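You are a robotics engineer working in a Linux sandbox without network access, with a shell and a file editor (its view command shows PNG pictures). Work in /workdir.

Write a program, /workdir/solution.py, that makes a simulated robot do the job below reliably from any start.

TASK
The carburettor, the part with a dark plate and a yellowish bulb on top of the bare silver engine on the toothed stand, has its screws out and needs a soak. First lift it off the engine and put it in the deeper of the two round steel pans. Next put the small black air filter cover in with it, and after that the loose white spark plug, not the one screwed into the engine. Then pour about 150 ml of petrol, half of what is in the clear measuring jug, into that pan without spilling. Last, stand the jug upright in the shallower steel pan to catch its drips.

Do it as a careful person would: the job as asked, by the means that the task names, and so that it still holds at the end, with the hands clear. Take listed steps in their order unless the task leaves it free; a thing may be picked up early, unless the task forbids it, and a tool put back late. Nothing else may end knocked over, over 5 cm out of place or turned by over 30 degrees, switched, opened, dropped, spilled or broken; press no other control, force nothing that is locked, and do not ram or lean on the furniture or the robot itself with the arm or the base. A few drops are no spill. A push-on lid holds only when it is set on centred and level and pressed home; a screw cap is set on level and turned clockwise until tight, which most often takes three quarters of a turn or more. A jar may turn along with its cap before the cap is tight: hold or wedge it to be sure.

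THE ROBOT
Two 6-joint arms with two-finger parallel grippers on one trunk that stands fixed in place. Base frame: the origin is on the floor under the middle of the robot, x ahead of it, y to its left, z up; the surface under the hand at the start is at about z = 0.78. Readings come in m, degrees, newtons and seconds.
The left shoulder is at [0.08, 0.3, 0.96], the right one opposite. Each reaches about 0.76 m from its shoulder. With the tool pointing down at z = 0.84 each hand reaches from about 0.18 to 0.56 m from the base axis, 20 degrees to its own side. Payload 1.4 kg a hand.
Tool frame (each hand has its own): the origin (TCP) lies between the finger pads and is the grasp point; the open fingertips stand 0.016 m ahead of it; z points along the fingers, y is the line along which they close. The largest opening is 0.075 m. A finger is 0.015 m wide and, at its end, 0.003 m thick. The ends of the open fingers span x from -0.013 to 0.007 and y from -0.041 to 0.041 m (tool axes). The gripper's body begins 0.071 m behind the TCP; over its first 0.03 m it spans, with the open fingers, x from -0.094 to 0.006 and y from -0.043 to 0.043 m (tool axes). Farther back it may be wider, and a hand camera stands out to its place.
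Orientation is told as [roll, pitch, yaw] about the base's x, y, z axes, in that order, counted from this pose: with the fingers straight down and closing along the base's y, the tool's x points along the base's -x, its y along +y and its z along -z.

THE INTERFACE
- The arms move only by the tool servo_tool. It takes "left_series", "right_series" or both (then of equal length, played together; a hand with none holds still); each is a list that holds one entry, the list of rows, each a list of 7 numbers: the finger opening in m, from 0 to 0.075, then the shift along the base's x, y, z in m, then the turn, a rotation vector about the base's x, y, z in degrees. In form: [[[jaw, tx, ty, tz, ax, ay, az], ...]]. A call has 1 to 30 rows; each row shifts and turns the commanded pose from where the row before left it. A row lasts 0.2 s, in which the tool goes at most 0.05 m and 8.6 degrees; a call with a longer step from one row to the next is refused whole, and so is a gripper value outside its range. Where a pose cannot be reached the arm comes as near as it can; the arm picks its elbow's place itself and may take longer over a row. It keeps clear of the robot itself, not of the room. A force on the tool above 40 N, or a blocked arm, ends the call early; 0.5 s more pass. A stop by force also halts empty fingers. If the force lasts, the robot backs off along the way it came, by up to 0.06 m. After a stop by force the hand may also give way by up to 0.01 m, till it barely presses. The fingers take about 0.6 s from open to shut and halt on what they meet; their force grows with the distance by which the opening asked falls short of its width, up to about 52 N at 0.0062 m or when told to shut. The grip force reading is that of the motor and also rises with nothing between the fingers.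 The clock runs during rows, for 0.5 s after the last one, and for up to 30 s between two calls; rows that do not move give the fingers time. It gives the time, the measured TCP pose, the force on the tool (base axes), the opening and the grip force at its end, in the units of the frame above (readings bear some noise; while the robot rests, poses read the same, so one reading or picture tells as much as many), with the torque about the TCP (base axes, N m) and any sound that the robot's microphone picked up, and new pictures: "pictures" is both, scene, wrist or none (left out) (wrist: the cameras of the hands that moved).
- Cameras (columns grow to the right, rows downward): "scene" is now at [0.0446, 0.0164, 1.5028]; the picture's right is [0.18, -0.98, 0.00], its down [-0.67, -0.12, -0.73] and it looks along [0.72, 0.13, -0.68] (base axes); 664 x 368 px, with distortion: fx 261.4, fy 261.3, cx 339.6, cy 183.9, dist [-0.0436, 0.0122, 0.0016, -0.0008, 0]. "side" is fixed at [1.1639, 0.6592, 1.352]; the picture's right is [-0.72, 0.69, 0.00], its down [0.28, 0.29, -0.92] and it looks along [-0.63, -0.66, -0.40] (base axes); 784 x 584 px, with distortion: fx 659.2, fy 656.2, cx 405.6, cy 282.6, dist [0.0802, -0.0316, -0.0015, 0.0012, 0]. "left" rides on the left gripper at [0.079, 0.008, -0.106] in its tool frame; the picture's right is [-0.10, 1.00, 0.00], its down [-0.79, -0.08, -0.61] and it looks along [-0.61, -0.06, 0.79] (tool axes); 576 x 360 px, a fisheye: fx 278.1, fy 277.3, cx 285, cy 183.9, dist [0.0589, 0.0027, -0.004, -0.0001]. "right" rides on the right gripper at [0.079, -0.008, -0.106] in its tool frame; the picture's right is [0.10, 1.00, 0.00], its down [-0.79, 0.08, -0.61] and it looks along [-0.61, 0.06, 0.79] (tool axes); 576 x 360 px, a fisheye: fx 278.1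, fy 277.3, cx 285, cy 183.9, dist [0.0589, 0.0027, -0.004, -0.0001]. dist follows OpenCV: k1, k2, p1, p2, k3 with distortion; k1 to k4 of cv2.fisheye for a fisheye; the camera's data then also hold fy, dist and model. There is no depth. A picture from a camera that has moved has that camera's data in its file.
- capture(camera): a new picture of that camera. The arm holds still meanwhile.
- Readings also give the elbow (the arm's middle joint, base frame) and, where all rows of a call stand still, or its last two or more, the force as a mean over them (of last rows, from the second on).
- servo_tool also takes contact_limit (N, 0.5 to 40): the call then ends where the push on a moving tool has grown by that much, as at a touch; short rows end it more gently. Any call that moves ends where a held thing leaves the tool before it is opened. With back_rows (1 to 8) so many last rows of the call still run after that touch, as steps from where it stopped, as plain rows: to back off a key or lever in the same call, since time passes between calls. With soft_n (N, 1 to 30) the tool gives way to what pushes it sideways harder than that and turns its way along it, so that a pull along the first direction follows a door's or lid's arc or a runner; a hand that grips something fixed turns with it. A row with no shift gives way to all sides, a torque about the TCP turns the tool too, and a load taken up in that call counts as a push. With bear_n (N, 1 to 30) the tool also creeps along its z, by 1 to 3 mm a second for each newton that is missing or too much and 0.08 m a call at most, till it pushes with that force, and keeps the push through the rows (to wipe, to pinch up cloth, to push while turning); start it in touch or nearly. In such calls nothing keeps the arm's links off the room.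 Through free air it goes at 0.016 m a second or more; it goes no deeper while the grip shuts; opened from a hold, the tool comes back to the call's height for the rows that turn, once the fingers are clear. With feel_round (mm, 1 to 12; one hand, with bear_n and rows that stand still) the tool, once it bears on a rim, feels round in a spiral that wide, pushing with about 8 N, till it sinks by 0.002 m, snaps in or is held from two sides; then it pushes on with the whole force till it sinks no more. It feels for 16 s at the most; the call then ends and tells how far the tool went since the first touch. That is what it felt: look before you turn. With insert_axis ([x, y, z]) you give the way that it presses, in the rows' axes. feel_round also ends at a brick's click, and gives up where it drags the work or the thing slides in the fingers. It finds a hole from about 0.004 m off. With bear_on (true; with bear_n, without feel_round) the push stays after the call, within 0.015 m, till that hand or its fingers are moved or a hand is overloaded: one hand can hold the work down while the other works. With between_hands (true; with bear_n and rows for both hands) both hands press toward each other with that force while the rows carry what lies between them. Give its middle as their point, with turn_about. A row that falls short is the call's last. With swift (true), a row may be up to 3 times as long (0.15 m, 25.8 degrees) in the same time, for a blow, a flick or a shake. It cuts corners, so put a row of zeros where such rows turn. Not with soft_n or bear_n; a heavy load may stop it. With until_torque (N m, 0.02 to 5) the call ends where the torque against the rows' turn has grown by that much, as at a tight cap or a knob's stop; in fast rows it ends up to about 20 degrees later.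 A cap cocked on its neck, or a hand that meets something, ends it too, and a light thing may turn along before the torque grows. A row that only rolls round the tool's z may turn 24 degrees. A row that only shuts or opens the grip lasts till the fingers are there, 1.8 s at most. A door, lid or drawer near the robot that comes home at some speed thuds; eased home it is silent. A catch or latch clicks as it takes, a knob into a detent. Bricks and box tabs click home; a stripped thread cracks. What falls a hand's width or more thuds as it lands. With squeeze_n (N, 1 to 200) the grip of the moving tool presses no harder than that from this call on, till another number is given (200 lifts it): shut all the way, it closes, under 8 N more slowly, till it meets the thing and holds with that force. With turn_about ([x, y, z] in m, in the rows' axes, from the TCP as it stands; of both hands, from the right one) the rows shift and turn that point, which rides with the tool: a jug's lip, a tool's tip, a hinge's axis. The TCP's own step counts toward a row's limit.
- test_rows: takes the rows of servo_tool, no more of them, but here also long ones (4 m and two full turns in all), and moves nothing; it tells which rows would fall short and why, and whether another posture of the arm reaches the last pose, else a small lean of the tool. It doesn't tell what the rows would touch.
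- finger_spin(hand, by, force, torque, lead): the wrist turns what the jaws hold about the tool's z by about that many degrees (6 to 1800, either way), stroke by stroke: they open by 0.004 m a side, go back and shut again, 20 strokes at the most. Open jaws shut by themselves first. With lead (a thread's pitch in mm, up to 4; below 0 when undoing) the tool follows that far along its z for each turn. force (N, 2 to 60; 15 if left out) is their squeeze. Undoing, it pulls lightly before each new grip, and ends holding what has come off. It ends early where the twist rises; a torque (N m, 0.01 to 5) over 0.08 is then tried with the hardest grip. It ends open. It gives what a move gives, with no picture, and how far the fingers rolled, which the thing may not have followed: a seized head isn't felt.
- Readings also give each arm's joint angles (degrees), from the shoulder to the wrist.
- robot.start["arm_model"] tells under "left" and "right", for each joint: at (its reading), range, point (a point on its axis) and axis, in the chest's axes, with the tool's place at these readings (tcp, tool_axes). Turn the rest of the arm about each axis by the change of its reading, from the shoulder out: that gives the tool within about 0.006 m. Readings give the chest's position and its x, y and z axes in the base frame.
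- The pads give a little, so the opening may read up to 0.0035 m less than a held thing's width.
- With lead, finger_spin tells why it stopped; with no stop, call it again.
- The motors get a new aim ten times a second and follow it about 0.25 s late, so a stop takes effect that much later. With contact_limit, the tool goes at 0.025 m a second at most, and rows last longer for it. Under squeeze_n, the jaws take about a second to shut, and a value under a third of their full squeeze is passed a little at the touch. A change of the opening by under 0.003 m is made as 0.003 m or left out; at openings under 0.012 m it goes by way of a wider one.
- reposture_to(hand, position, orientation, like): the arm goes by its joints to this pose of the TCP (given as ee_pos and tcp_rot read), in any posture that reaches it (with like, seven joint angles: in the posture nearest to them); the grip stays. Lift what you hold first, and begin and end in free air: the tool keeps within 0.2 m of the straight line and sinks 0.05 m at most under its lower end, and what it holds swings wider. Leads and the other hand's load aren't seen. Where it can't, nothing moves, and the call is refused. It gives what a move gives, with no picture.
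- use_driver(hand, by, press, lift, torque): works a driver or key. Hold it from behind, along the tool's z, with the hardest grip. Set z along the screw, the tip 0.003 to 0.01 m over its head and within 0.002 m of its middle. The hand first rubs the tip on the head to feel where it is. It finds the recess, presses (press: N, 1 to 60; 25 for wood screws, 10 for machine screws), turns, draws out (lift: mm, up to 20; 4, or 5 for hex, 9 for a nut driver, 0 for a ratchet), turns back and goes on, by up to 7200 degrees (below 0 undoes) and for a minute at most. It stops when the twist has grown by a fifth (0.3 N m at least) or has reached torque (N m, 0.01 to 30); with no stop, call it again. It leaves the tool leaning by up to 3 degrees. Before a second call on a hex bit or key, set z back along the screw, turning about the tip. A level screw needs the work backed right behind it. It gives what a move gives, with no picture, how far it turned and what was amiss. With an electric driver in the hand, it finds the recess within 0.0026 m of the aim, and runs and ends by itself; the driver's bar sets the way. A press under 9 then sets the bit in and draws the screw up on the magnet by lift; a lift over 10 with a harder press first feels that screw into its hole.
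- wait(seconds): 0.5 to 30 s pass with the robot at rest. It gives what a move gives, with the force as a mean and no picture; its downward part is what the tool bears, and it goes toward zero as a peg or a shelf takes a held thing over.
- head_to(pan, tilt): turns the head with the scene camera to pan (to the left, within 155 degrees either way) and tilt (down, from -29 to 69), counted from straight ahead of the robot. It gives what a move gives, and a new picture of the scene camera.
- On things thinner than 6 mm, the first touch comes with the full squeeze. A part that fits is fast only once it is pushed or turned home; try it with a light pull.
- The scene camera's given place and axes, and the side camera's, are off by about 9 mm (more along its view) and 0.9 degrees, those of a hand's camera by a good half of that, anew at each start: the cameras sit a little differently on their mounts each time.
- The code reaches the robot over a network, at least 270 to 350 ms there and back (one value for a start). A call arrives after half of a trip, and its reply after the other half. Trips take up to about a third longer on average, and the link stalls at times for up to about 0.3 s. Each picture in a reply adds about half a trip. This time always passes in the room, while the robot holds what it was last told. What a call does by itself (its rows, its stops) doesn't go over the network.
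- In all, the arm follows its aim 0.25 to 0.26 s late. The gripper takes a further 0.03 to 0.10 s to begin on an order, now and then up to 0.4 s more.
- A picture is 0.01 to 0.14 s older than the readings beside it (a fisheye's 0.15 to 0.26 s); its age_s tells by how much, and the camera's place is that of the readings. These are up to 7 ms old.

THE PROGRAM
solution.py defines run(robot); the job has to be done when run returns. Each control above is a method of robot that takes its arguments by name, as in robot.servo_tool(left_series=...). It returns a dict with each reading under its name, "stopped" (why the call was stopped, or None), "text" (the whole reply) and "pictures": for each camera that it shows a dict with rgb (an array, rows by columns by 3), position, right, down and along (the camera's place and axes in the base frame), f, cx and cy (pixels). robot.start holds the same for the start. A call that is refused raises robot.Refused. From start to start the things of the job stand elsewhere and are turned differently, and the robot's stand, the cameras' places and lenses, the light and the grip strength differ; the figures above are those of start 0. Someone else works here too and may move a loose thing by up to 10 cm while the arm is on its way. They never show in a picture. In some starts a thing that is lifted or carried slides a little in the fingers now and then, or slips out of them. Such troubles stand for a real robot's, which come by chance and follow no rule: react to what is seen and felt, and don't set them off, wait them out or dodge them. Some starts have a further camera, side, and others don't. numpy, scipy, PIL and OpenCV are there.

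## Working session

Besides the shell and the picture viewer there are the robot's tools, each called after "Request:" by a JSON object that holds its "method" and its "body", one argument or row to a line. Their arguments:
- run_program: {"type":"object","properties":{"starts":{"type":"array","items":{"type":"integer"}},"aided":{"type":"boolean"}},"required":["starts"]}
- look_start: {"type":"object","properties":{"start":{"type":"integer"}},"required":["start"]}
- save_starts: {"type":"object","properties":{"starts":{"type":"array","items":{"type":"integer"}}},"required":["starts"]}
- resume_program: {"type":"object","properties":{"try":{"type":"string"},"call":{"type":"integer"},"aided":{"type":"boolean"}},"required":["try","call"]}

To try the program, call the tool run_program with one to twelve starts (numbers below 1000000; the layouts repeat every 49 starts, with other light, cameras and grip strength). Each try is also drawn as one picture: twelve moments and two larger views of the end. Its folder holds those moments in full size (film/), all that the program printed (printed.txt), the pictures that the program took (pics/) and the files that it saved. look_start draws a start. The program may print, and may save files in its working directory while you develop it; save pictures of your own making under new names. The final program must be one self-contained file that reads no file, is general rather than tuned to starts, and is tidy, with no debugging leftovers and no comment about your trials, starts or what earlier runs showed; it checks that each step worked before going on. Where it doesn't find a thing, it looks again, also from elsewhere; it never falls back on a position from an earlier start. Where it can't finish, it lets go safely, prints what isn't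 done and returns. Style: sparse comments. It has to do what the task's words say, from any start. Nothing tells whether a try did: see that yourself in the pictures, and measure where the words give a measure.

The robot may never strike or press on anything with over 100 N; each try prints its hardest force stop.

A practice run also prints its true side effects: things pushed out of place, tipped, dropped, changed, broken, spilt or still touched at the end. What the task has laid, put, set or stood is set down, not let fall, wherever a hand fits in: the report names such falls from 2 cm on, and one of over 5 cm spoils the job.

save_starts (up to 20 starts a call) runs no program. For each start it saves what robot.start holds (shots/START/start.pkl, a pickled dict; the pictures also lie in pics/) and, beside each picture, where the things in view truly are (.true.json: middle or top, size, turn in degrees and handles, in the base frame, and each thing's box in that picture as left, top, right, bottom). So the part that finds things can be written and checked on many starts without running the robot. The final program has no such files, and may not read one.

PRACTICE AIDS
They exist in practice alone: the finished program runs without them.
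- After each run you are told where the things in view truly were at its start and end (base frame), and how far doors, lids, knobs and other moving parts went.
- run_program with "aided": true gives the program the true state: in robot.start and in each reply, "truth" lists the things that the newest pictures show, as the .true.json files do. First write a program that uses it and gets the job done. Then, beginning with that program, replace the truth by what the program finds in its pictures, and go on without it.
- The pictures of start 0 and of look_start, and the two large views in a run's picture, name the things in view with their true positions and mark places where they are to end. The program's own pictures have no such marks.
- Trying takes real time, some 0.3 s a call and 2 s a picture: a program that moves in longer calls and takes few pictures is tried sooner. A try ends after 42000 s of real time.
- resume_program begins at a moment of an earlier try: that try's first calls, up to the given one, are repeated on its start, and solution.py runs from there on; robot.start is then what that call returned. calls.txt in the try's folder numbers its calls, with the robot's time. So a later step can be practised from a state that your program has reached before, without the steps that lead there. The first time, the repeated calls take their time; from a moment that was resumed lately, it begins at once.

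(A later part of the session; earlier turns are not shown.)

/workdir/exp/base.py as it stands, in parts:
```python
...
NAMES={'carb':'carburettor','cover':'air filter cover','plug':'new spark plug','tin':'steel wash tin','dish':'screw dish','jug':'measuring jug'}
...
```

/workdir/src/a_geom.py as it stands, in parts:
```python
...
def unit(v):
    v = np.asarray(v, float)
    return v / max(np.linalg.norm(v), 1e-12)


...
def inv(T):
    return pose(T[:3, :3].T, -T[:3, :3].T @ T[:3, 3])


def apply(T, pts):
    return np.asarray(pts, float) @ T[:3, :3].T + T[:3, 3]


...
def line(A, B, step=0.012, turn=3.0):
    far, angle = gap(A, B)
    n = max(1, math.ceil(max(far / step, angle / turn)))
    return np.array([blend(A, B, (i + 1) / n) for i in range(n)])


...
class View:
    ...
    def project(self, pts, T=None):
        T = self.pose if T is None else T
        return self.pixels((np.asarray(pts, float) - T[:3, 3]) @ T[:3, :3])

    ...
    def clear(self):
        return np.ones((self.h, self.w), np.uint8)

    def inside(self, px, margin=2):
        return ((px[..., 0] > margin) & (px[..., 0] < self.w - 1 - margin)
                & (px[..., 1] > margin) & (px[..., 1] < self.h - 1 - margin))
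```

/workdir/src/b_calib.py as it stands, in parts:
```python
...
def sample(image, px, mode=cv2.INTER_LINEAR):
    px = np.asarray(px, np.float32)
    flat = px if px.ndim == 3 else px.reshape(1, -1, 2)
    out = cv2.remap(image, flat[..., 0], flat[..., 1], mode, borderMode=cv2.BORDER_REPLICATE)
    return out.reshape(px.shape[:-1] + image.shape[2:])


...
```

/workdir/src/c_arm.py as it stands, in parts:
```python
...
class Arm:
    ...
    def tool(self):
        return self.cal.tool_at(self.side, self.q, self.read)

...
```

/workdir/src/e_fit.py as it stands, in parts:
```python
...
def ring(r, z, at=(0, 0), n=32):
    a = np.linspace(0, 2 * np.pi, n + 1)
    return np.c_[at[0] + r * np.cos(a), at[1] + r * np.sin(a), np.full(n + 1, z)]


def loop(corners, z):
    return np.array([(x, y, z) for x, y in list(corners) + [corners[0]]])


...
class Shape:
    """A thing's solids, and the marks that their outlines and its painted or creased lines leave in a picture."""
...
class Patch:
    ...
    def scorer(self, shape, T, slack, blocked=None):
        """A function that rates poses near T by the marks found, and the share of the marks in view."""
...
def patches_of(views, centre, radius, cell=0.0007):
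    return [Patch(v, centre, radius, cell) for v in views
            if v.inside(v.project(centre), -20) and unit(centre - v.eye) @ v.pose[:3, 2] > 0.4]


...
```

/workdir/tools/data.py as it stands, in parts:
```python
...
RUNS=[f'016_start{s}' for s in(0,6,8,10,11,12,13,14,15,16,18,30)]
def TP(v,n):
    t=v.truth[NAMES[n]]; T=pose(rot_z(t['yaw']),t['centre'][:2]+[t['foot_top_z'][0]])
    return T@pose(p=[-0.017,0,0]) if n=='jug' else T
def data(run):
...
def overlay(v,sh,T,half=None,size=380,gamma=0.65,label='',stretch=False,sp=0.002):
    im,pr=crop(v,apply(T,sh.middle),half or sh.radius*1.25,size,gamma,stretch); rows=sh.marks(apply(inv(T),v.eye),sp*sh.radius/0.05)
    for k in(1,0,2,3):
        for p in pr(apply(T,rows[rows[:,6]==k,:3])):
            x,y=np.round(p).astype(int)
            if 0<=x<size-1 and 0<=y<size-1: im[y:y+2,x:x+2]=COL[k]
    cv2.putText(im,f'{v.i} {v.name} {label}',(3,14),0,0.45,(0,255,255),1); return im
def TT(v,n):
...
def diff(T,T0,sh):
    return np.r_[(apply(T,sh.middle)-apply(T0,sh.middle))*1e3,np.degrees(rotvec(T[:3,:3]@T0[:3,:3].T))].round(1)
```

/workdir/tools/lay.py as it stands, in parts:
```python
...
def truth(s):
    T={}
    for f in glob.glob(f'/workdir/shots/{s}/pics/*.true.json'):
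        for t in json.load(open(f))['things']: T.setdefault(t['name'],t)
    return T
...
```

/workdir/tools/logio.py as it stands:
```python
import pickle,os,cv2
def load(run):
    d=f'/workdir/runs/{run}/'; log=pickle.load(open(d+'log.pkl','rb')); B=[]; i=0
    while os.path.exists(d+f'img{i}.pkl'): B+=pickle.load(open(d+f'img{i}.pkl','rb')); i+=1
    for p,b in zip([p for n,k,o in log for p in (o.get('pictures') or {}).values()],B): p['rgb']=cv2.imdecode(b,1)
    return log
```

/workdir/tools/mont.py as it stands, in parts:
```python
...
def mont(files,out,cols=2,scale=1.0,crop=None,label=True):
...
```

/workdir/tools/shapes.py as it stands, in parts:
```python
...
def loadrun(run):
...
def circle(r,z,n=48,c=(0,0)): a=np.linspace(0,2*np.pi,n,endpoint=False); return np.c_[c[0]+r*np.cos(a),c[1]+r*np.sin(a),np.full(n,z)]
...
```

View /workdir/v/a.png

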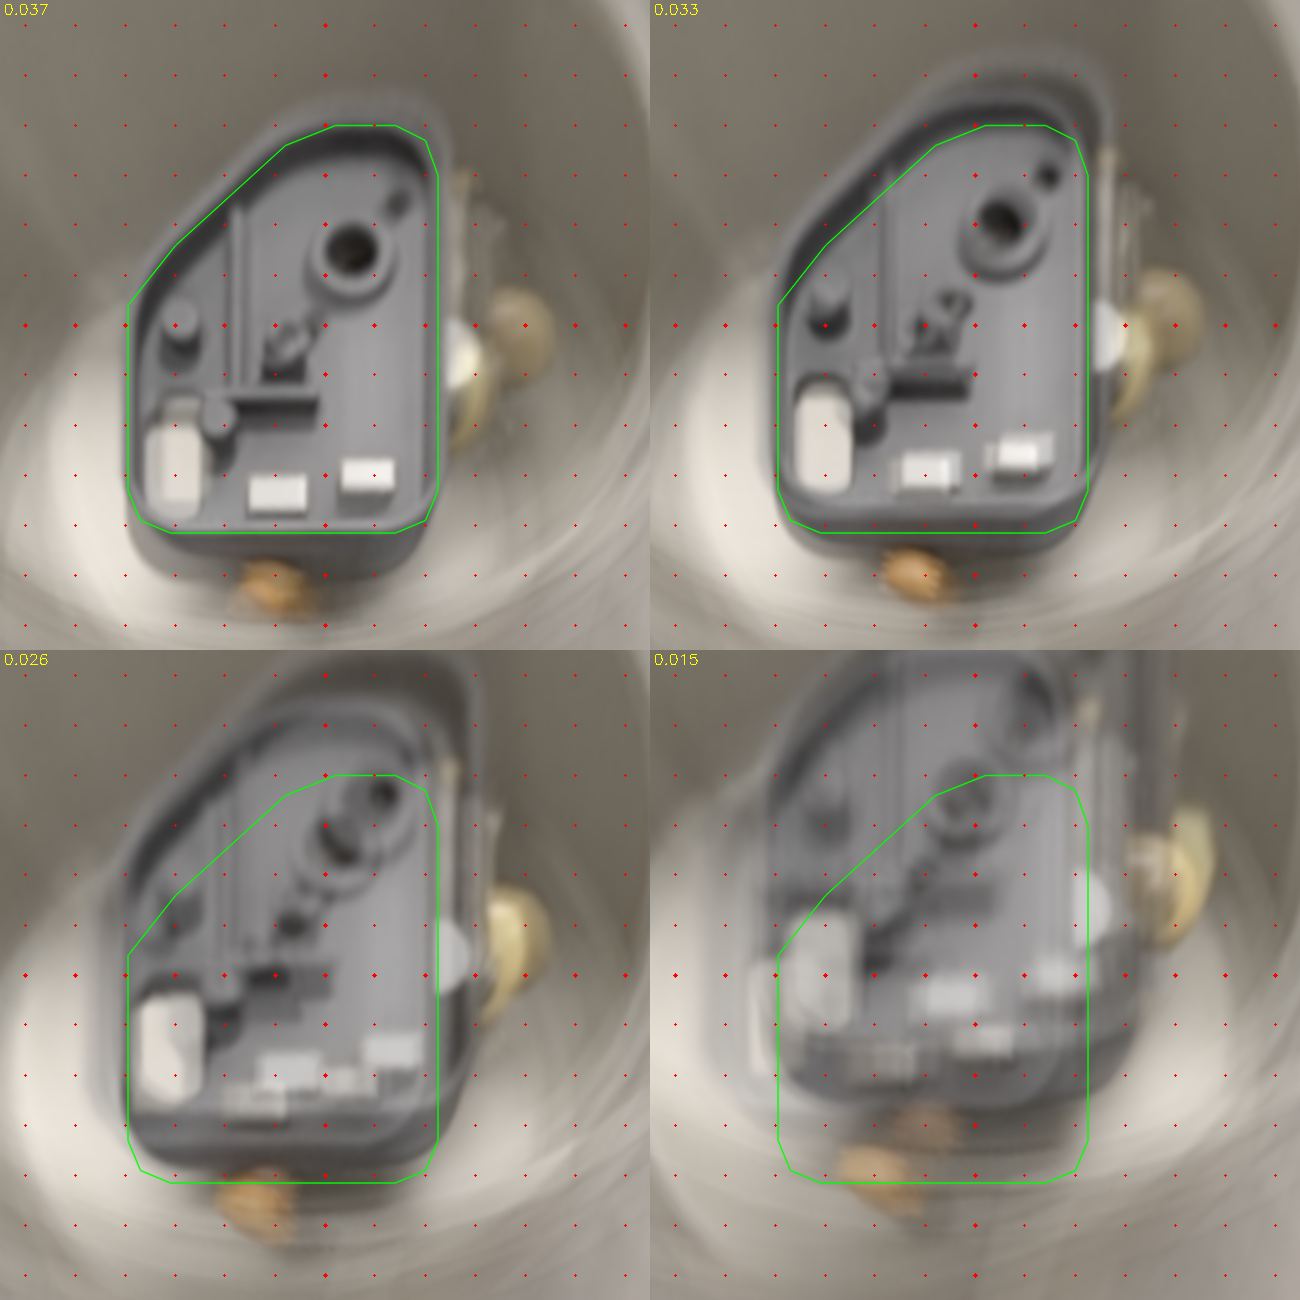

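```bash
cd /workdir && cat > tools/learn.py <<'E'
from data import *
def learn(build,P,items,rounds=3,steps=(0.002,0.001,0.0005),slacks=(0.002,0.0012,0.001)):
    """items: [views,T,shift,turn]"""
    P=dict(P)
    for rd in range(rounds):
        sh=build(**P); pp=[]
        for it in items:
            if len(it)==4: it.append(it[1])
            s,it[4]=fit(sh,it[0],it[1],it[2],it[3]); pp+=[(p,it[4]) for p in patches_of(it[0],apply(it[4],sh.middle),sh.radius+0.01) if p.far<0.4]
        def ev(P):
            sh=build(**P); return np.mean([p.scorer(sh,T,slacks[rd])[0](T[None])[0] for p,T in pp])
        b=ev(P); b0=b
        for k in P:
            lo,hi=ev({**P,k:P[k]-steps[rd]}),ev({**P,k:P[k]+steps[rd]})
            d=(hi-lo)/(2*(2*b-lo-hi)) if 2*b>lo+hi else np.sign(hi-lo); P[k]=round(P[k]+float(np.clip(d,-1.3,1.3))*steps[rd],4); b=ev(P)
        print(rd,len(pp),round(b0,3),round(b,3),P,flush=True)
    return P
E
cat > /tmp/a.py <<'E'
import sys; sys.path.insert(0,'/workdir/tools')
from learn import *
import shapes
def rect(x0,y0,x1,y1,z): return loop([(x0,y0),(x1,y0),(x1,y1),(x0,y1)],z)
def build(y1,x0,ch,z0,bx,by,bz,br,kx,ky,kz,kr,kh,rx,ry,rz,ty,tz,X0,X1,Y0,Y1,Z0):
    PL=np.array([(x0,-0.033),(x0+0.0025,-0.039),(x0+0.0085,-0.0415),(0.014,-0.0415),(0.020,-0.039),(0.0225,-0.033),(0.0225,y1-0.010),(0.020,y1-0.003),(0.014,y1),(0.002,y1),(-0.008,y1-0.004),(-0.033,ch+0.010),(x0,ch)])
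    return Shape([(("prism",PL,(z0,0.037)),{EDGE:1,LIGHT:-0.3}),(("box",(X0,Y0,Z0),(X1,Y1,0.029)),{LIGHT:-0.4}),
      (("rod",(bx-0.005,by,bz),(bx,by,bz),br),{WARM:2}),(("rod",(kx,ky,kz-kh),(kx,ky,kz+kh),kr),{WARM:2})],
      [(loop(PL,0.037),{EDGE:0.5}),(ring(0.0052,rz,(rx,ry)),{LIGHT:-1.5}),(rect(-0.0155,ty-0.0035,-0.004,ty+0.0035,tz),{LIGHT:1}),(rect(0.003,ty+0.0005,0.0135,ty+0.0065,tz),{LIGHT:1})])
items=[]
for r in RUNS[:8]:
    c,S=data(r)
    for v in S:
        if v.name=='carb in': items.append([[v],TP(v,'carb'),(0.005,0.005,0.002),(1,1,3)])
        if v.name in('carb','carb at') and v.i<60: items.append([[v],TP(v,'carb'),0.005,(1,1,3)])
    for v in S:
        if v.name=='survey':
            m=apply(TP(v,'carb'),[0,0,0.02])
            if v.inside(v.project(m),40) and np.linalg.norm(m-v.eye)<0.4 and sample(v.clear(25),v.project(m)[None])[0]: items.append([[v],TP(v,'carb'),0.004,(1,1,2)])
c,S=shapes.loadrun('006_start1')
for v in S:
    if v.i in(76,81,83): items.append([[v],TP(v,'carb'),0.004,(1,1,2)])
P=learn(build,dict(y1=0.043,x0=-0.0395,ch=0.006,z0=0.029,bx=0.039,by=0.011,bz=0.017,br=0.008,kx=-0.01,ky=-0.048,kz=0.027,kr=0.0062,kh=0.0021,rx=0.0053,ry=0.015,rz=0.037,ty=-0.0335,tz=0.037,X0=-0.012,X1=0.030,Y0=-0.008,Y1=0.034,Z0=0.001),items)
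sh=build(**P); print(np.mean([np.r_[(inv(it[1])@it[4])[:3,3]*1e3] for it in items],0))
mont([overlay(it[0][0],sh,it[4],sp=0.003) for it in items[:5]+items[12:22]+items[-5:]],'v/a.png',5)
E
time python /tmp/a.py
```

```text
0 47 0.489 0.521 {'y1': 0.0423, 'x0': -0.0389, 'ch': 0.0055, 'z0': 0.0287, 'bx': 0.0364, 'by': 0.0136, 'bz': 0.0171, 'br': 0.0081, 'kx': -0.0113, 'ky': -0.0486, 'kz': 0.0264, 'kr': 0.0061, 'kh': 0.002, 'rx': 0.0057, 'ry': 0.0149, 'rz': 0.0363, 'ty': -0.033, 'tz': 0.0364, 'X0': -0.0132, 'X1': 0.0323, 'Y0': -0.0068, 'Y1': 0.032, 'Z0': 0.0008}
1 47 0.513 0.521 {'y1': 0.0416, 'x0': -0.0387, 'ch': 0.0046, 'z0': 0.0286, 'bx': 0.0363, 'by': 0.0147, 'bz': 0.0167, 'br': 0.0083, 'kx': -0.0119, 'ky': -0.0485, 'kz': 0.0261, 'kr': 0.0061, 'kh': 0.0019, 'rx': 0.0054, 'ry': 0.0154, 'rz': 0.0363, 'ty': -0.0329, 'tz': 0.0363, 'X0': -0.0132, 'X1': 0.0321, 'Y0': -0.0065, 'Y1': 0.031, 'Z0': 0.0006}
2 47 0.507 0.51 {'y1': 0.0414, 'x0': -0.0386, 'ch': 0.0041, 'z0': 0.0286, 'bx': 0.0364, 'by': 0.0153, 'bz': 0.0165, 'br': 0.0084, 'kx': -0.0122, 'ky': -0.048, 'kz': 0.0259, 'kr': 0.0061, 'kh': 0.0018, 'rx': 0.0053, 'ry': 0.0153, 'rz': 0.0364, 'ty': -0.033, 'tz': 0.0364, 'X0': -0.0137, 'X1': 0.032, 'Y0': -0.0066, 'Y1': 0.0309, 'Z0': 0.0005}
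[1.0745 1.1065 1.1841]
real	1m2.417s
user	1m16.492s
sys	0m1.023s
```

View /workdir/v/a.png

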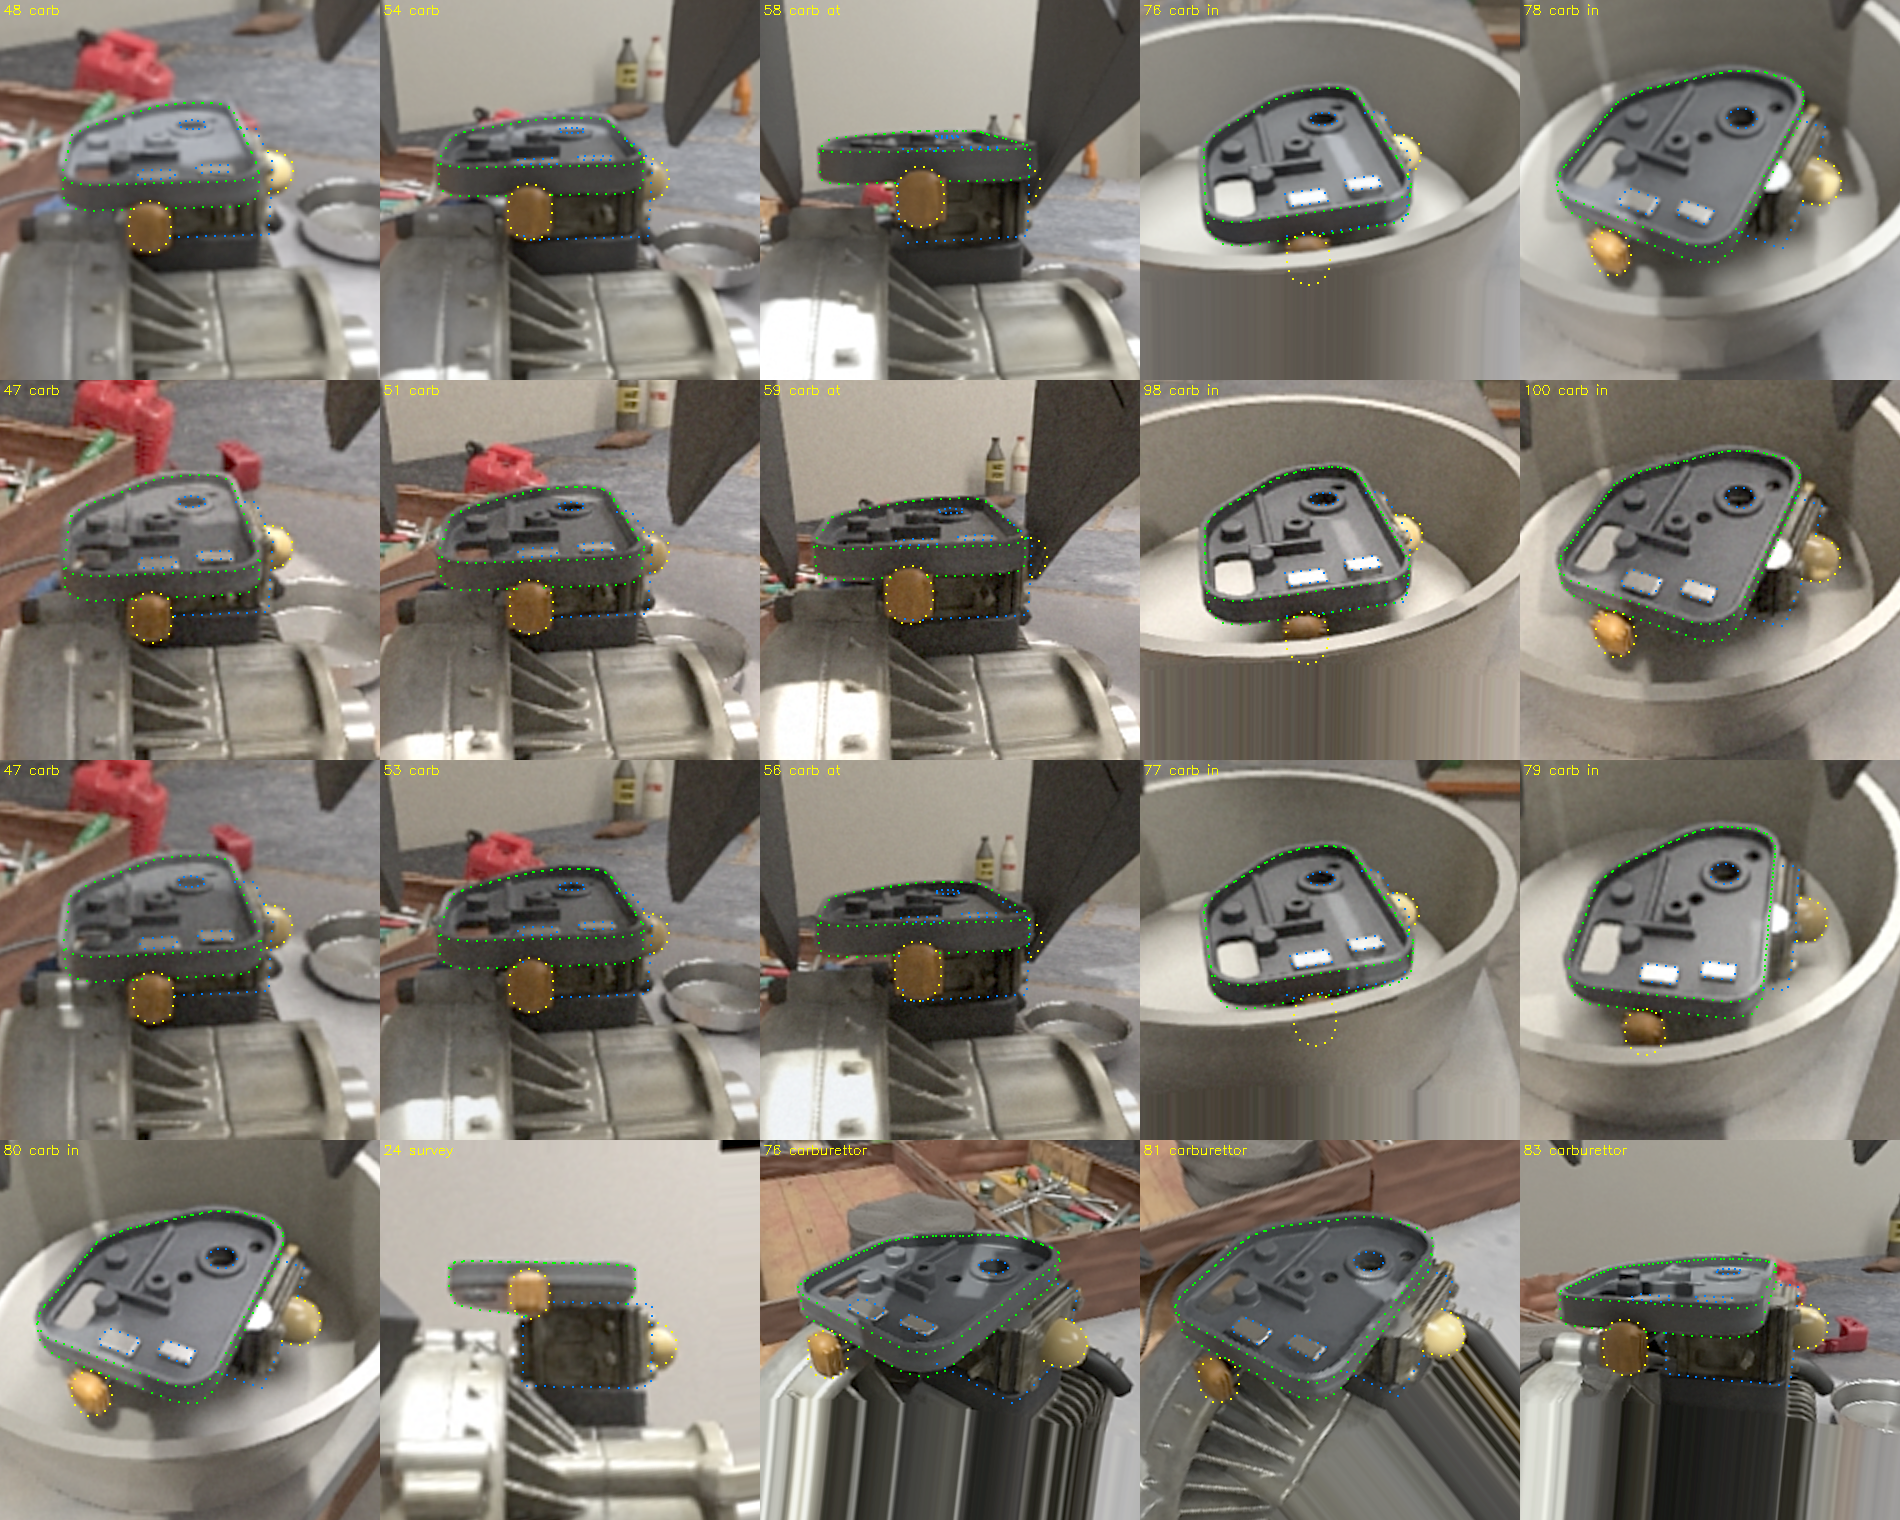

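```bash
cd /workdir && cat > /tmp/a.py <<'E'
import sys; sys.path.insert(0,'/workdir/tools')
from learn import *
import shapes
def seen(v,m,far=0.36): return v.inside(v.project(m),40) and np.linalg.norm(m-v.eye)<far and sample(v.clear(20),v.project(m)[None])[0]
def cover(w0,w1,w2,w3,y0,y1,h,H,rw,ry0,ry1,rw0):
    half=[(w0-0.004,y0),(w0,y0+0.005),(w1,0),(w2,0.02),(w3,y1)]; FL=np.array(half+[(-x,y) for x,y in half[::-1]])
    return Shape([(("prism",FL,(0,h)),DARK),(("prism",np.array([(rw0,ry0),(rw,ry1),(-rw,ry1),(-rw0,ry0)]),(h-0.003,H)),DARK)])
def plug(r0,a,b,r1,c,r2,d,r3,e):
    return Shape([(("drum",r0,(a,b)),PLAIN),(("drum",r1,(b-0.002,c)),DARK),(("drum",r2,(d,a+0.002)),{EDGE:1,LIGHT:1}),(("drum",r3,(e,d+0.002)),PLAIN)])
def tin(r0,z0,r1,z1,r2,z2,r3):
    return Shape([(("wall", (r3, 0.003), (0.078, 0.054), 0.002), {}), (("drum", 0.072, (0, 0.004)), {})],[(ring(r0,z0), PLAIN), (ring(r1,z1), {EDGE:0.5,LIGHT:-0.5}), (ring(r2,z2), {EDGE: 0.5, LIGHT: 0.5})])
def dish(r0,z0,r1,z1,r2,z2):
    return Shape([(("wall", (r2,z2), (r0-0.001, z0-0.002), 0.002), {EDGE: 0.5}), (("drum", 0.05, (0, 0.012)), {})],[(ring(r0,z0), PLAIN), (ring(r1,z1), {EDGE: 0.5})])
I={n:[] for n in('cover','plug','tin','dish')}
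for r in RUNS[:9]:
    c,S=data(r)
    for n in I:
        T=TT(c.overview,n); m=apply(T,SHAPES[n].middle)
        V=[v for v in S if v.name=='survey' and seen(v,m,0.36 if n in('cover','plug') else 0.5)]
        if V: I[n].append([V[:4]+[c.overview],T,(0.004,0.004,0.0005),(0,0,2*(n in('cover','plug')))])
        for v in S:
            if n in('cover','plug') and v.name in(n,) and abs(v.truth[NAMES[n]]['tilt']-90*(n=='plug'))<3: I[n].append([[v],TT(v,n),(0.004,0.004,0.0015),(0.3,0.3,2)])
            if n=='tin' and v.name=='carb in': I[n].append([[v],TT(v,n),(0.004,0.004,0.002),(0.3,0.3,0)])
            if n=='dish' and v.name=='carb in' and seen(v,m,0.4): I[n].append([[v],TT(v,n),(0.004,0.004,0.002),(0.3,0.3,0)])
ims=[]
for n,f,P in(('cover',cover,dict(w0=0.021,w1=0.029,w2=0.031,w3=0.031,y0=-0.041,y1=0.04,h=0.013,H=0.025,rw=0.017,ry0=-0.03,ry1=0.038,rw0=0.015)),
  ('plug',plug,dict(r0=0.0095,a=-0.001,b=0.012,r1=0.007,c=0.021,r2=0.0058,d=-0.018,r3=0.003,e=-0.025)),
  ('tin',tin,dict(r0=0.083,z0=0.057,r1=0.077,z1=0.057,r2=0.07,z2=0.004,r3=0.0735)),('dish',dish,dict(r0=0.073,z0=0.041,r1=0.063,z1=0.013,r2=0.066,z2=0.012))):
    print(n); P=learn(f,P,I[n]); sh=f(**P); print(np.mean([np.r_[(inv(it[1])@it[4])[:3,3]*1e3] for it in I[n]],0))
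    ims+=[overlay(it[0][0],sh,it[4],sp=0.003) for it in I[n][:5]]
mont(ims,'v/a.png',5)
E
time python /tmp/a.py
```

```text
cover
0 33 0.516 0.544 {'w0': 0.0207, 'w1': 0.0279, 'w2': 0.0299, 'w3': 0.0312, 'y0': -0.0422, 'y1': 0.0406, 'h': 0.0135, 'H': 0.0264, 'rw': 0.0177, 'ry0': -0.028, 'ry1': 0.0371, 'rw0': 0.0162}
1 33 0.535 0.538 {'w0': 0.0206, 'w1': 0.028, 'w2': 0.0295, 'w3': 0.0312, 'y0': -0.0424, 'y1': 0.0407, 'h': 0.0136, 'H': 0.0266, 'rw': 0.0174, 'ry0': -0.0272, 'ry1': 0.0372, 'rw0': 0.0165}
2 33 0.522 0.523 {'w0': 0.0205, 'w1': 0.028, 'w2': 0.0292, 'w3': 0.0312, 'y0': -0.0425, 'y1': 0.0407, 'h': 0.0138, 'H': 0.0267, 'rw': 0.0172, 'ry0': -0.0269, 'ry1': 0.0373, 'rw0': 0.0166}
[ 0.4994 -0.4028 -0.0434]
plug
0 16 0.365 0.417 {'r0': 0.0086, 'a': 0.0016, 'b': 0.0135, 'r1': 0.0062, 'c': 0.0225, 'r2': 0.0053, 'd': -0.0174, 'r3': 0.0023, 'e': -0.0268}
1 16 0.428 0.461 {'r0': 0.0076, 'a': 0.0009, 'b': 0.0148, 'r1': 0.0059, 'c': 0.0225, 'r2': 0.0055, 'd': -0.0169, 'r3': 0.0025, 'e': -0.0258}
2 16 0.458 0.462 {'r0': 0.0074, 'a': 0.0008, 'b': 0.0154, 'r1': 0.0058, 'c': 0.0226, 'r2': 0.0055, 'd': -0.0168, 'r3': 0.0026, 'e': -0.0264}
[-0.6648  0.2889  5.0786]
tin
0 30 0.51 0.541 {'r0': 0.0829, 'z0': 0.057, 'r1': 0.077, 'z1': 0.0565, 'r2': 0.0726, 'z2': 0.0037, 'r3': 0.0715}
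1 30 0.532 0.537 {'r0': 0.0828, 'z0': 0.0572, 'r1': 0.0772, 'z1': 0.0564, 'r2': 0.0721, 'z2': 0.0037, 'r3': 0.072}
2 30 0.547 0.547 {'r0': 0.0828, 'z0': 0.0572, 'r1': 0.0772, 'z1': 0.0564, 'r2': 0.0721, 'z2': 0.0037, 'r3': 0.072}
[0.0834 0.7116 2.4257]
dish
0 9 0.354 0.373 {'r0': 0.0726, 'z0': 0.0409, 'r1': 0.0656, 'z1': 0.0125, 'r2': 0.066, 'z2': 0.0122}
1 9 0.353 0.356 {'r0': 0.0724, 'z0': 0.0408, 'r1': 0.0661, 'z1': 0.0125, 'r2': 0.065, 'z2': 0.0118}
2 9 0.35 0.35 {'r0': 0.0723, 'z0': 0.0408, 'r1': 0.0659, 'z1': 0.0125, 'r2': 0.0652, 'z2': 0.012}
[1.214  1.3353 0.8397]
real	1m20.379s
user	1m54.286s
sys	0m1.353s
```

View /workdir/v/a.png

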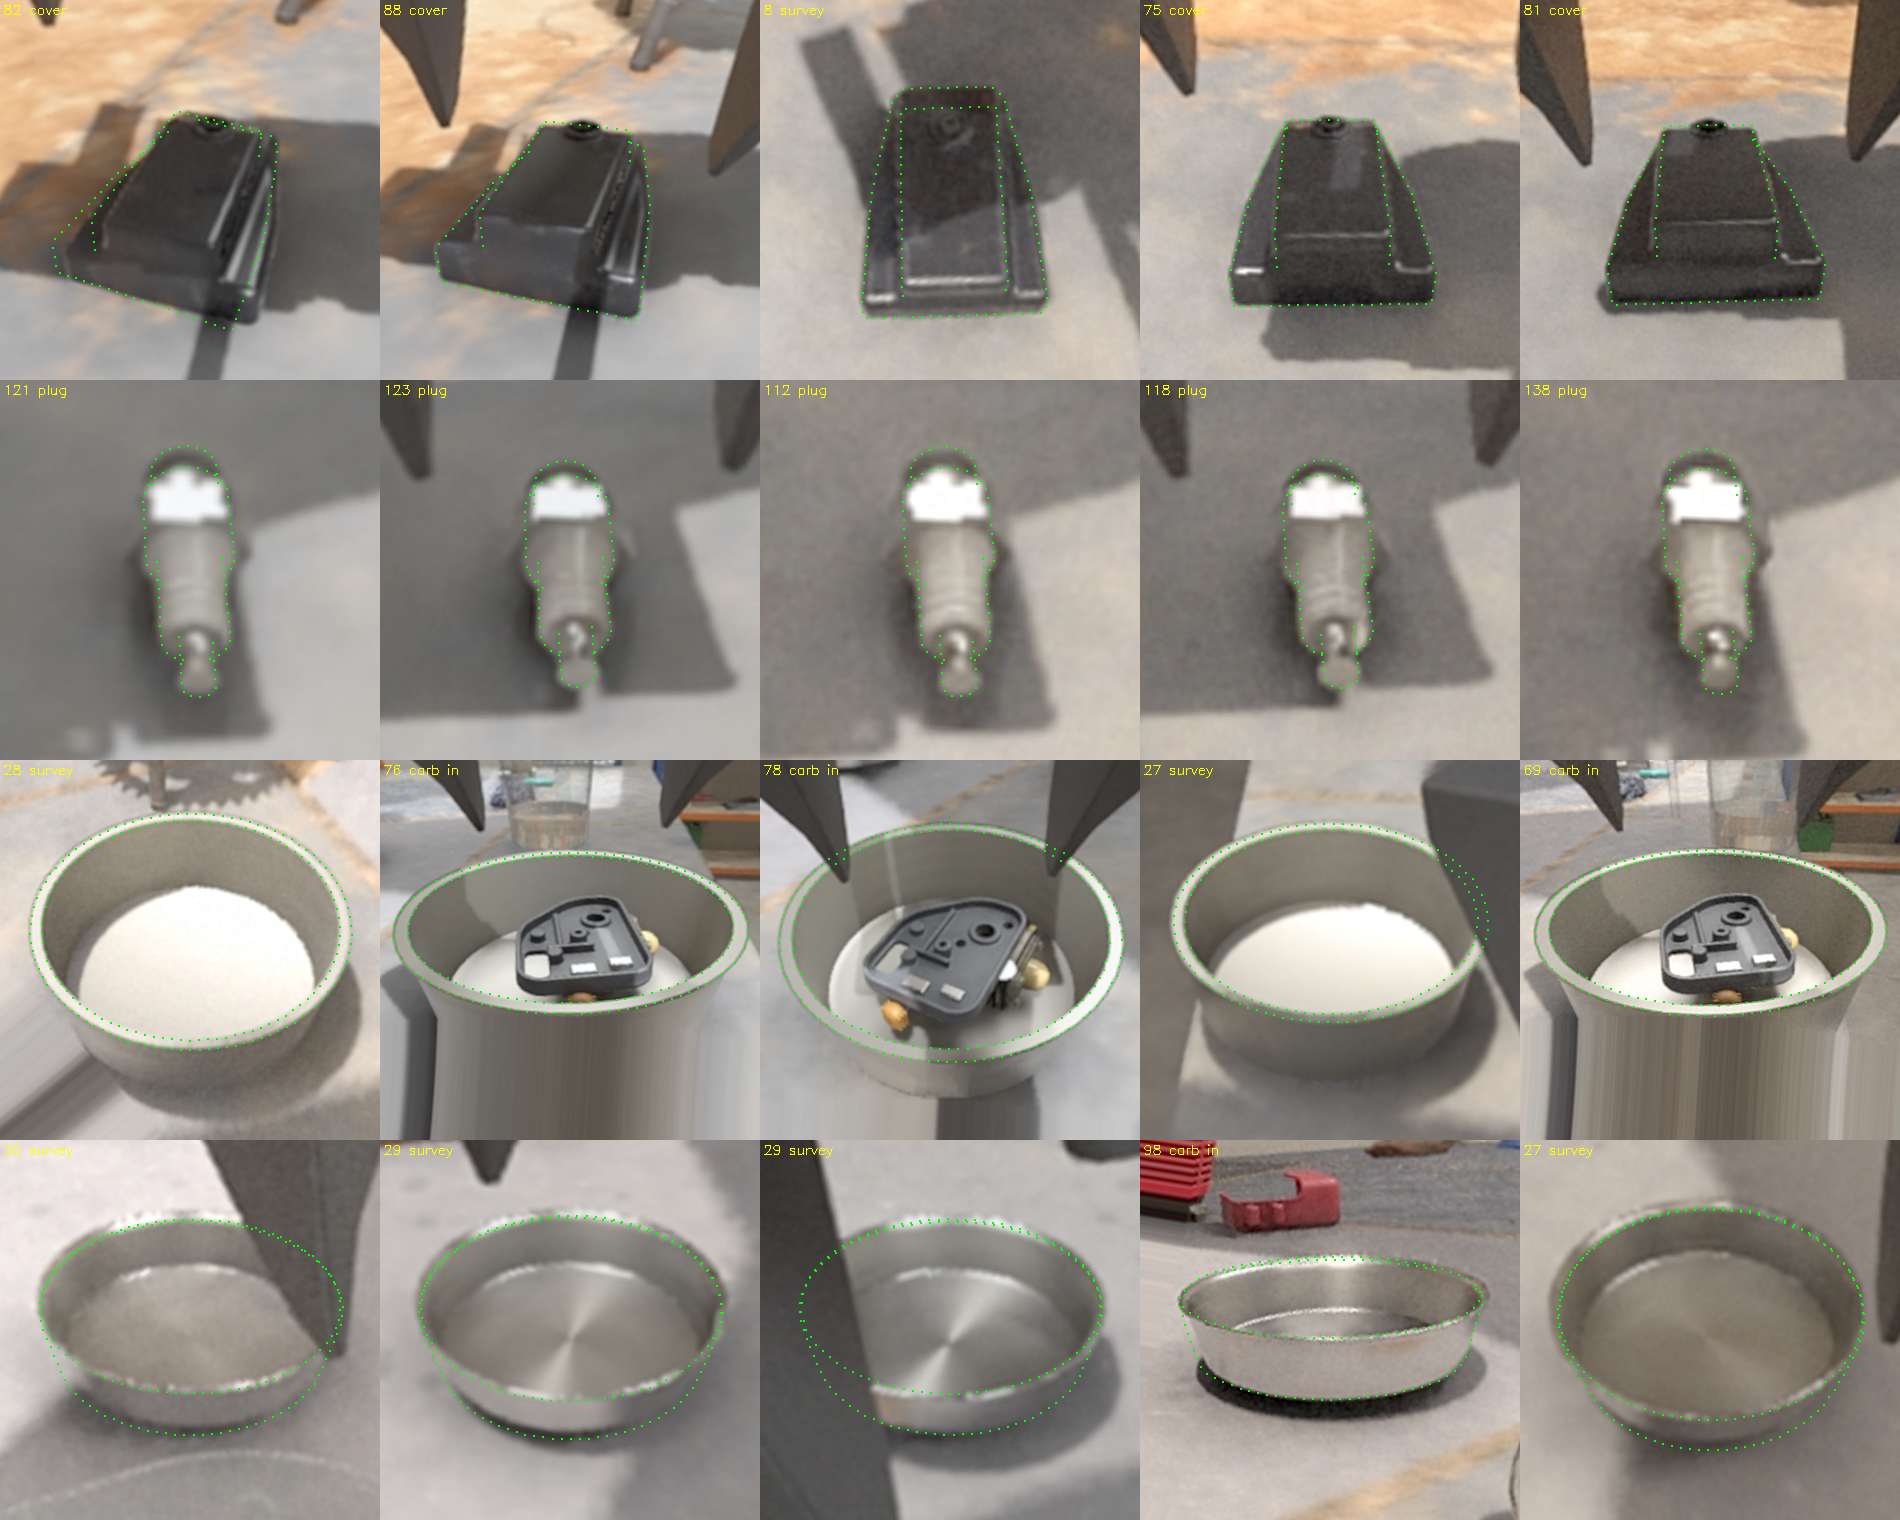

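```bash
cd /workdir && cat > /tmp/a.py <<'E'
import sys; sys.path.insert(0,'/workdir/tools')
from learn import *
ims=[]
u=np.arange(-0.038,0.038,0.0002)
def ortho(v,T):
    P=np.dstack(np.meshgrid(u,-u[95:-95])+(np.zeros((len(u)-190,len(u))),))
    im=(255*(sample(v.rgb,v.project(apply(T,P)),cv2.INTER_CUBIC)[...,::-1]/255)**0.9).astype(np.uint8).copy()
    for k in range(-3,4): cv2.line(im,(190+k*50,0),(190+k*50,12),(0,0,255),1); cv2.line(im,(190+k*50,178),(190+k*50,190),(0,0,255),1)
    cv2.putText(im,f'{v.i} {v.name}',(3,26),0,0.45,(0,255,255),1); return im
A=[]
for r in RUNS:
    c,S=data(r)
    for v in S:
        T=TP(v,'plug'); T[2,3]=v.truth[NAMES['plug']]['centre'][2]; m=T[:3,3]
        if NAMES['plug'] in v.fresh and v.name in('survey','plug in','cover','cover lost','head','cover held') and v.inside(v.project(m),20) and sample(v.clear(),v.project(m)[None])[0]:
            d=m-v.eye; s=np.sqrt(1-(unit(d)@T[:3,0])**2)/np.linalg.norm(d)
            if v is c.overview: ims.append(ortho(v,T))
            elif v.name!='head': A.append((s,ortho(v,T)))
A.sort(key=lambda a:-a[0]); mont(ims[:10]+[a[1] for a in A[:25]],'v/a.png',5)
E
time python /tmp/a.py
```

```text
real	0m6.401s
user	0m6.338s
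sys	0m0.223s
```

View /workdir/v/a.png

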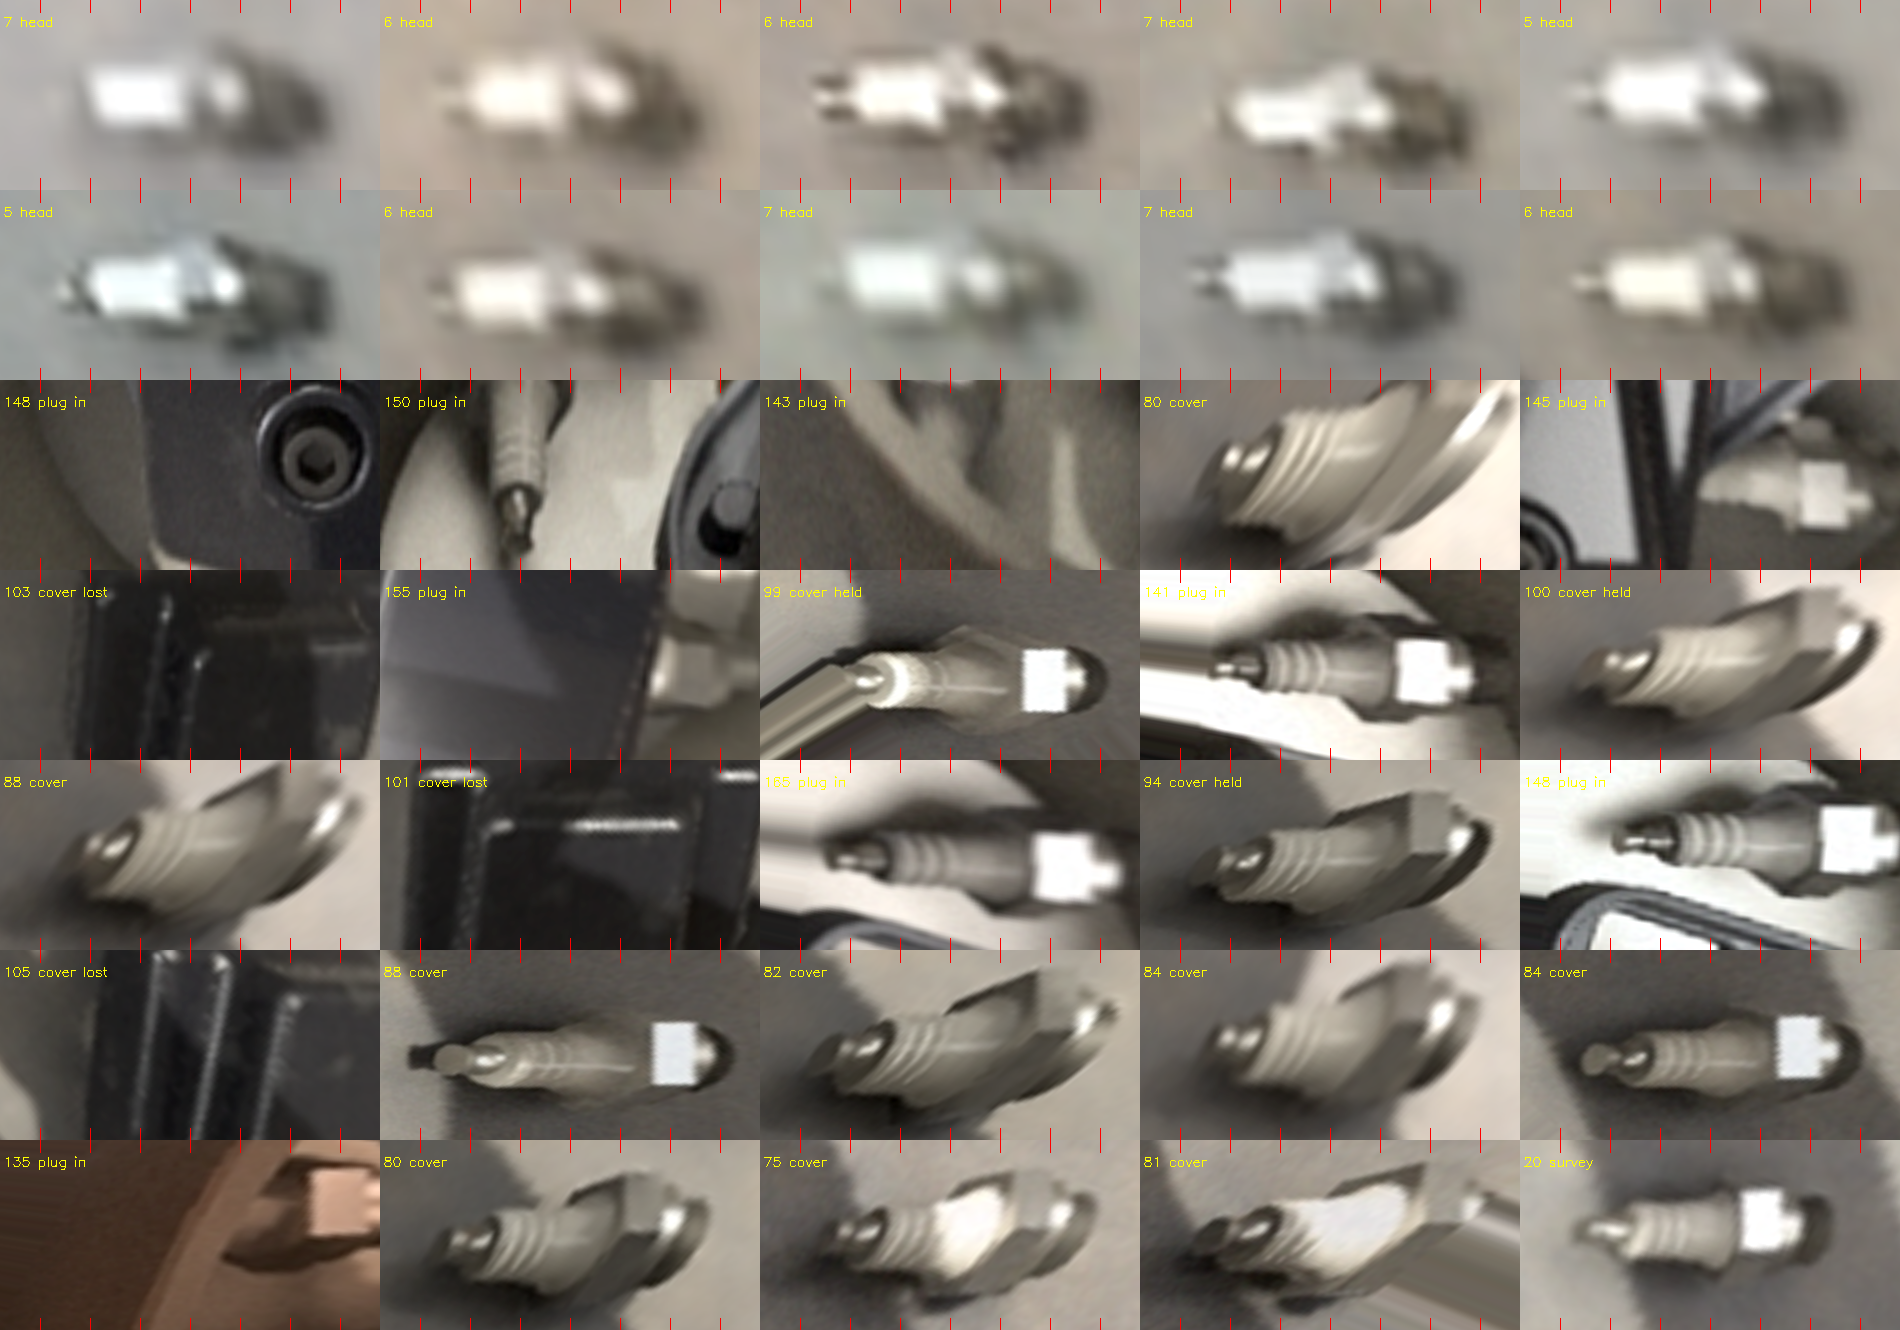

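```bash
cd /workdir && cat > /tmp/a.py <<'E'
import sys; sys.path.insert(0,'/workdir/tools')
from learn import *
sh=SHAPES['jug']; F=[]
for r in RUNS:
    c,S=data(r); V=[v for v in S if v.name=='jug' and v.tool[2,2]>-0.6][:2]
    s,T=fit(sh,V,TP(V[0],'jug'),(0.005,0.005,0.002),(0,0,0.5)); print(r,round(s,2),diff(T,TP(V[0],'jug'),sh),[v.good for v in V])
    for v in V: F.append((v,fit(sh,[v],T,0.001,0)[1]))
th=np.radians(np.arange(-130,-10,0.2)); z=np.arange(0.15,0,-0.0002); TH,Z=np.meshgrid(th,z); R=0.047+0.0125*Z/0.144
P=np.dstack([R*np.cos(TH),R*np.sin(TH),Z])
W=[sample(v.rgb,v.project(apply(T,P)),cv2.INTER_CUBIC) for v,T in F]
def red(w): l=np.log(w+np.float32(14)); return cv2.morphologyEx(cv2.GaussianBlur(l[...,0]-l[...,1],(0,0),2),cv2.MORPH_TOPHAT,np.ones((21,21)))
ref=red(W[1])[40:-40,60:-200]; D=np.array([np.array(cv2.minMaxLoc(cv2.matchTemplate(red(w)[:,:-140],ref,cv2.TM_CCOEFF_NORMED))[3])-(60,40) for w in W]); D=D-np.median(D,0).astype(int); print(D.T*0.2)
A=np.median([np.roll(w,(-d[1],-d[0]),(0,1)) for w,d in zip(W,D)],0); im=(255*(A[...,::-1]/255)**0.7).astype(np.uint8).copy()
for a in range(-130,-10,10):
    for k in range(15): cv2.circle(im,(int((a+130)*5),int((0.15-k*0.01)/0.0002)),2 if a%30==0 and k%5==0 else 1,(255,0,0),-1)
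x=np.arange(0.0,0.12,0.0002); X,Z=np.meshgrid(x,z); P=np.dstack([X,0*X,Z])
A=np.mean([np.hypot(*np.gradient(cv2.GaussianBlur(sample(v.rgb,v.project(apply(T,P)),cv2.INTER_CUBIC).mean(2),(0,0),2))).clip(0,1.5) for v,T in F[::2]],0); im2=np.dstack([np.clip(A*200,0,255).astype(np.uint8)]*3).copy()
for a in range(12):
    for k in range(15): cv2.circle(im2,(a*50,int((0.15-k*0.01)/0.0002)),2 if a%5==0 and k%5==0 else 1,(0,0,255),-1)
mont([im,im2,overlay(F[0][0],sh,F[0][1],size=600)],'v/a.png',3)
E
time python /tmp/a.py
```

```text
016_start0 0.28 [-1.3 -5.4 -1.   0.   0.  -0.1] [48, 19]
016_start6 0.24 [  3.6 -10.    0.6   0.    0.   -0.2] [0, 0]
016_start8 0.26 [ 0.9 -4.  -0.5  0.   0.   0.1] [25, 5]
016_start10 0.28 [ 0.1 -5.5  2.6  0.   0.   0.2] [4, 0]
016_start11 0.24 [-2.9 -5.7 -0.   0.   0.   0.2] [47, 20]
016_start12 0.3 [-2.6 -5.9 -1.9  0.   0.   0.1] [47, 28]
016_start13 0.25 [ 0.6 -6.2 -0.8  0.   0.  -0.1] [39, 22]
016_start14 0.31 [-6.7 -2.  -0.8  0.   0.   0.1] [9, 7]
016_start15 0.24 [ 0.  -3.1  0.7  0.   0.   0.2] [17, 0]
016_start16 0.27 [-0.5 -7.4  0.   0.   0.   0. ] [55, 24]
016_start18 0.25 [ 3.3 -4.2  3.1  0.   0.   0.2] [0, 0]
016_start30 0.26 [ 2.5 -7.2  4.1  0.   0.  -0. ] [0, 0]
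[[ 0.2  0.2  0.2  0.  -0.2  0.8 -0.4  0.2  0.8  0.6 -0.4 -0.4  0.   0.2 -0.4 -0.8 -0.2  0.4 -1.  -0.2 -0.2  0.8 -1.4 -1.4]
 [-0.2  0.   0.2  0.   0.4 -0.2 -0.2 -0.6  0.2 -0.4 -0.2 -0.6 -0.2 -0.2  0.8  0.6 -1.  -1.   0.4  0.2  0.4  0.   0.   0.8]]
real	0m17.000s
user	0m23.006s
sys	0m0.694s
```

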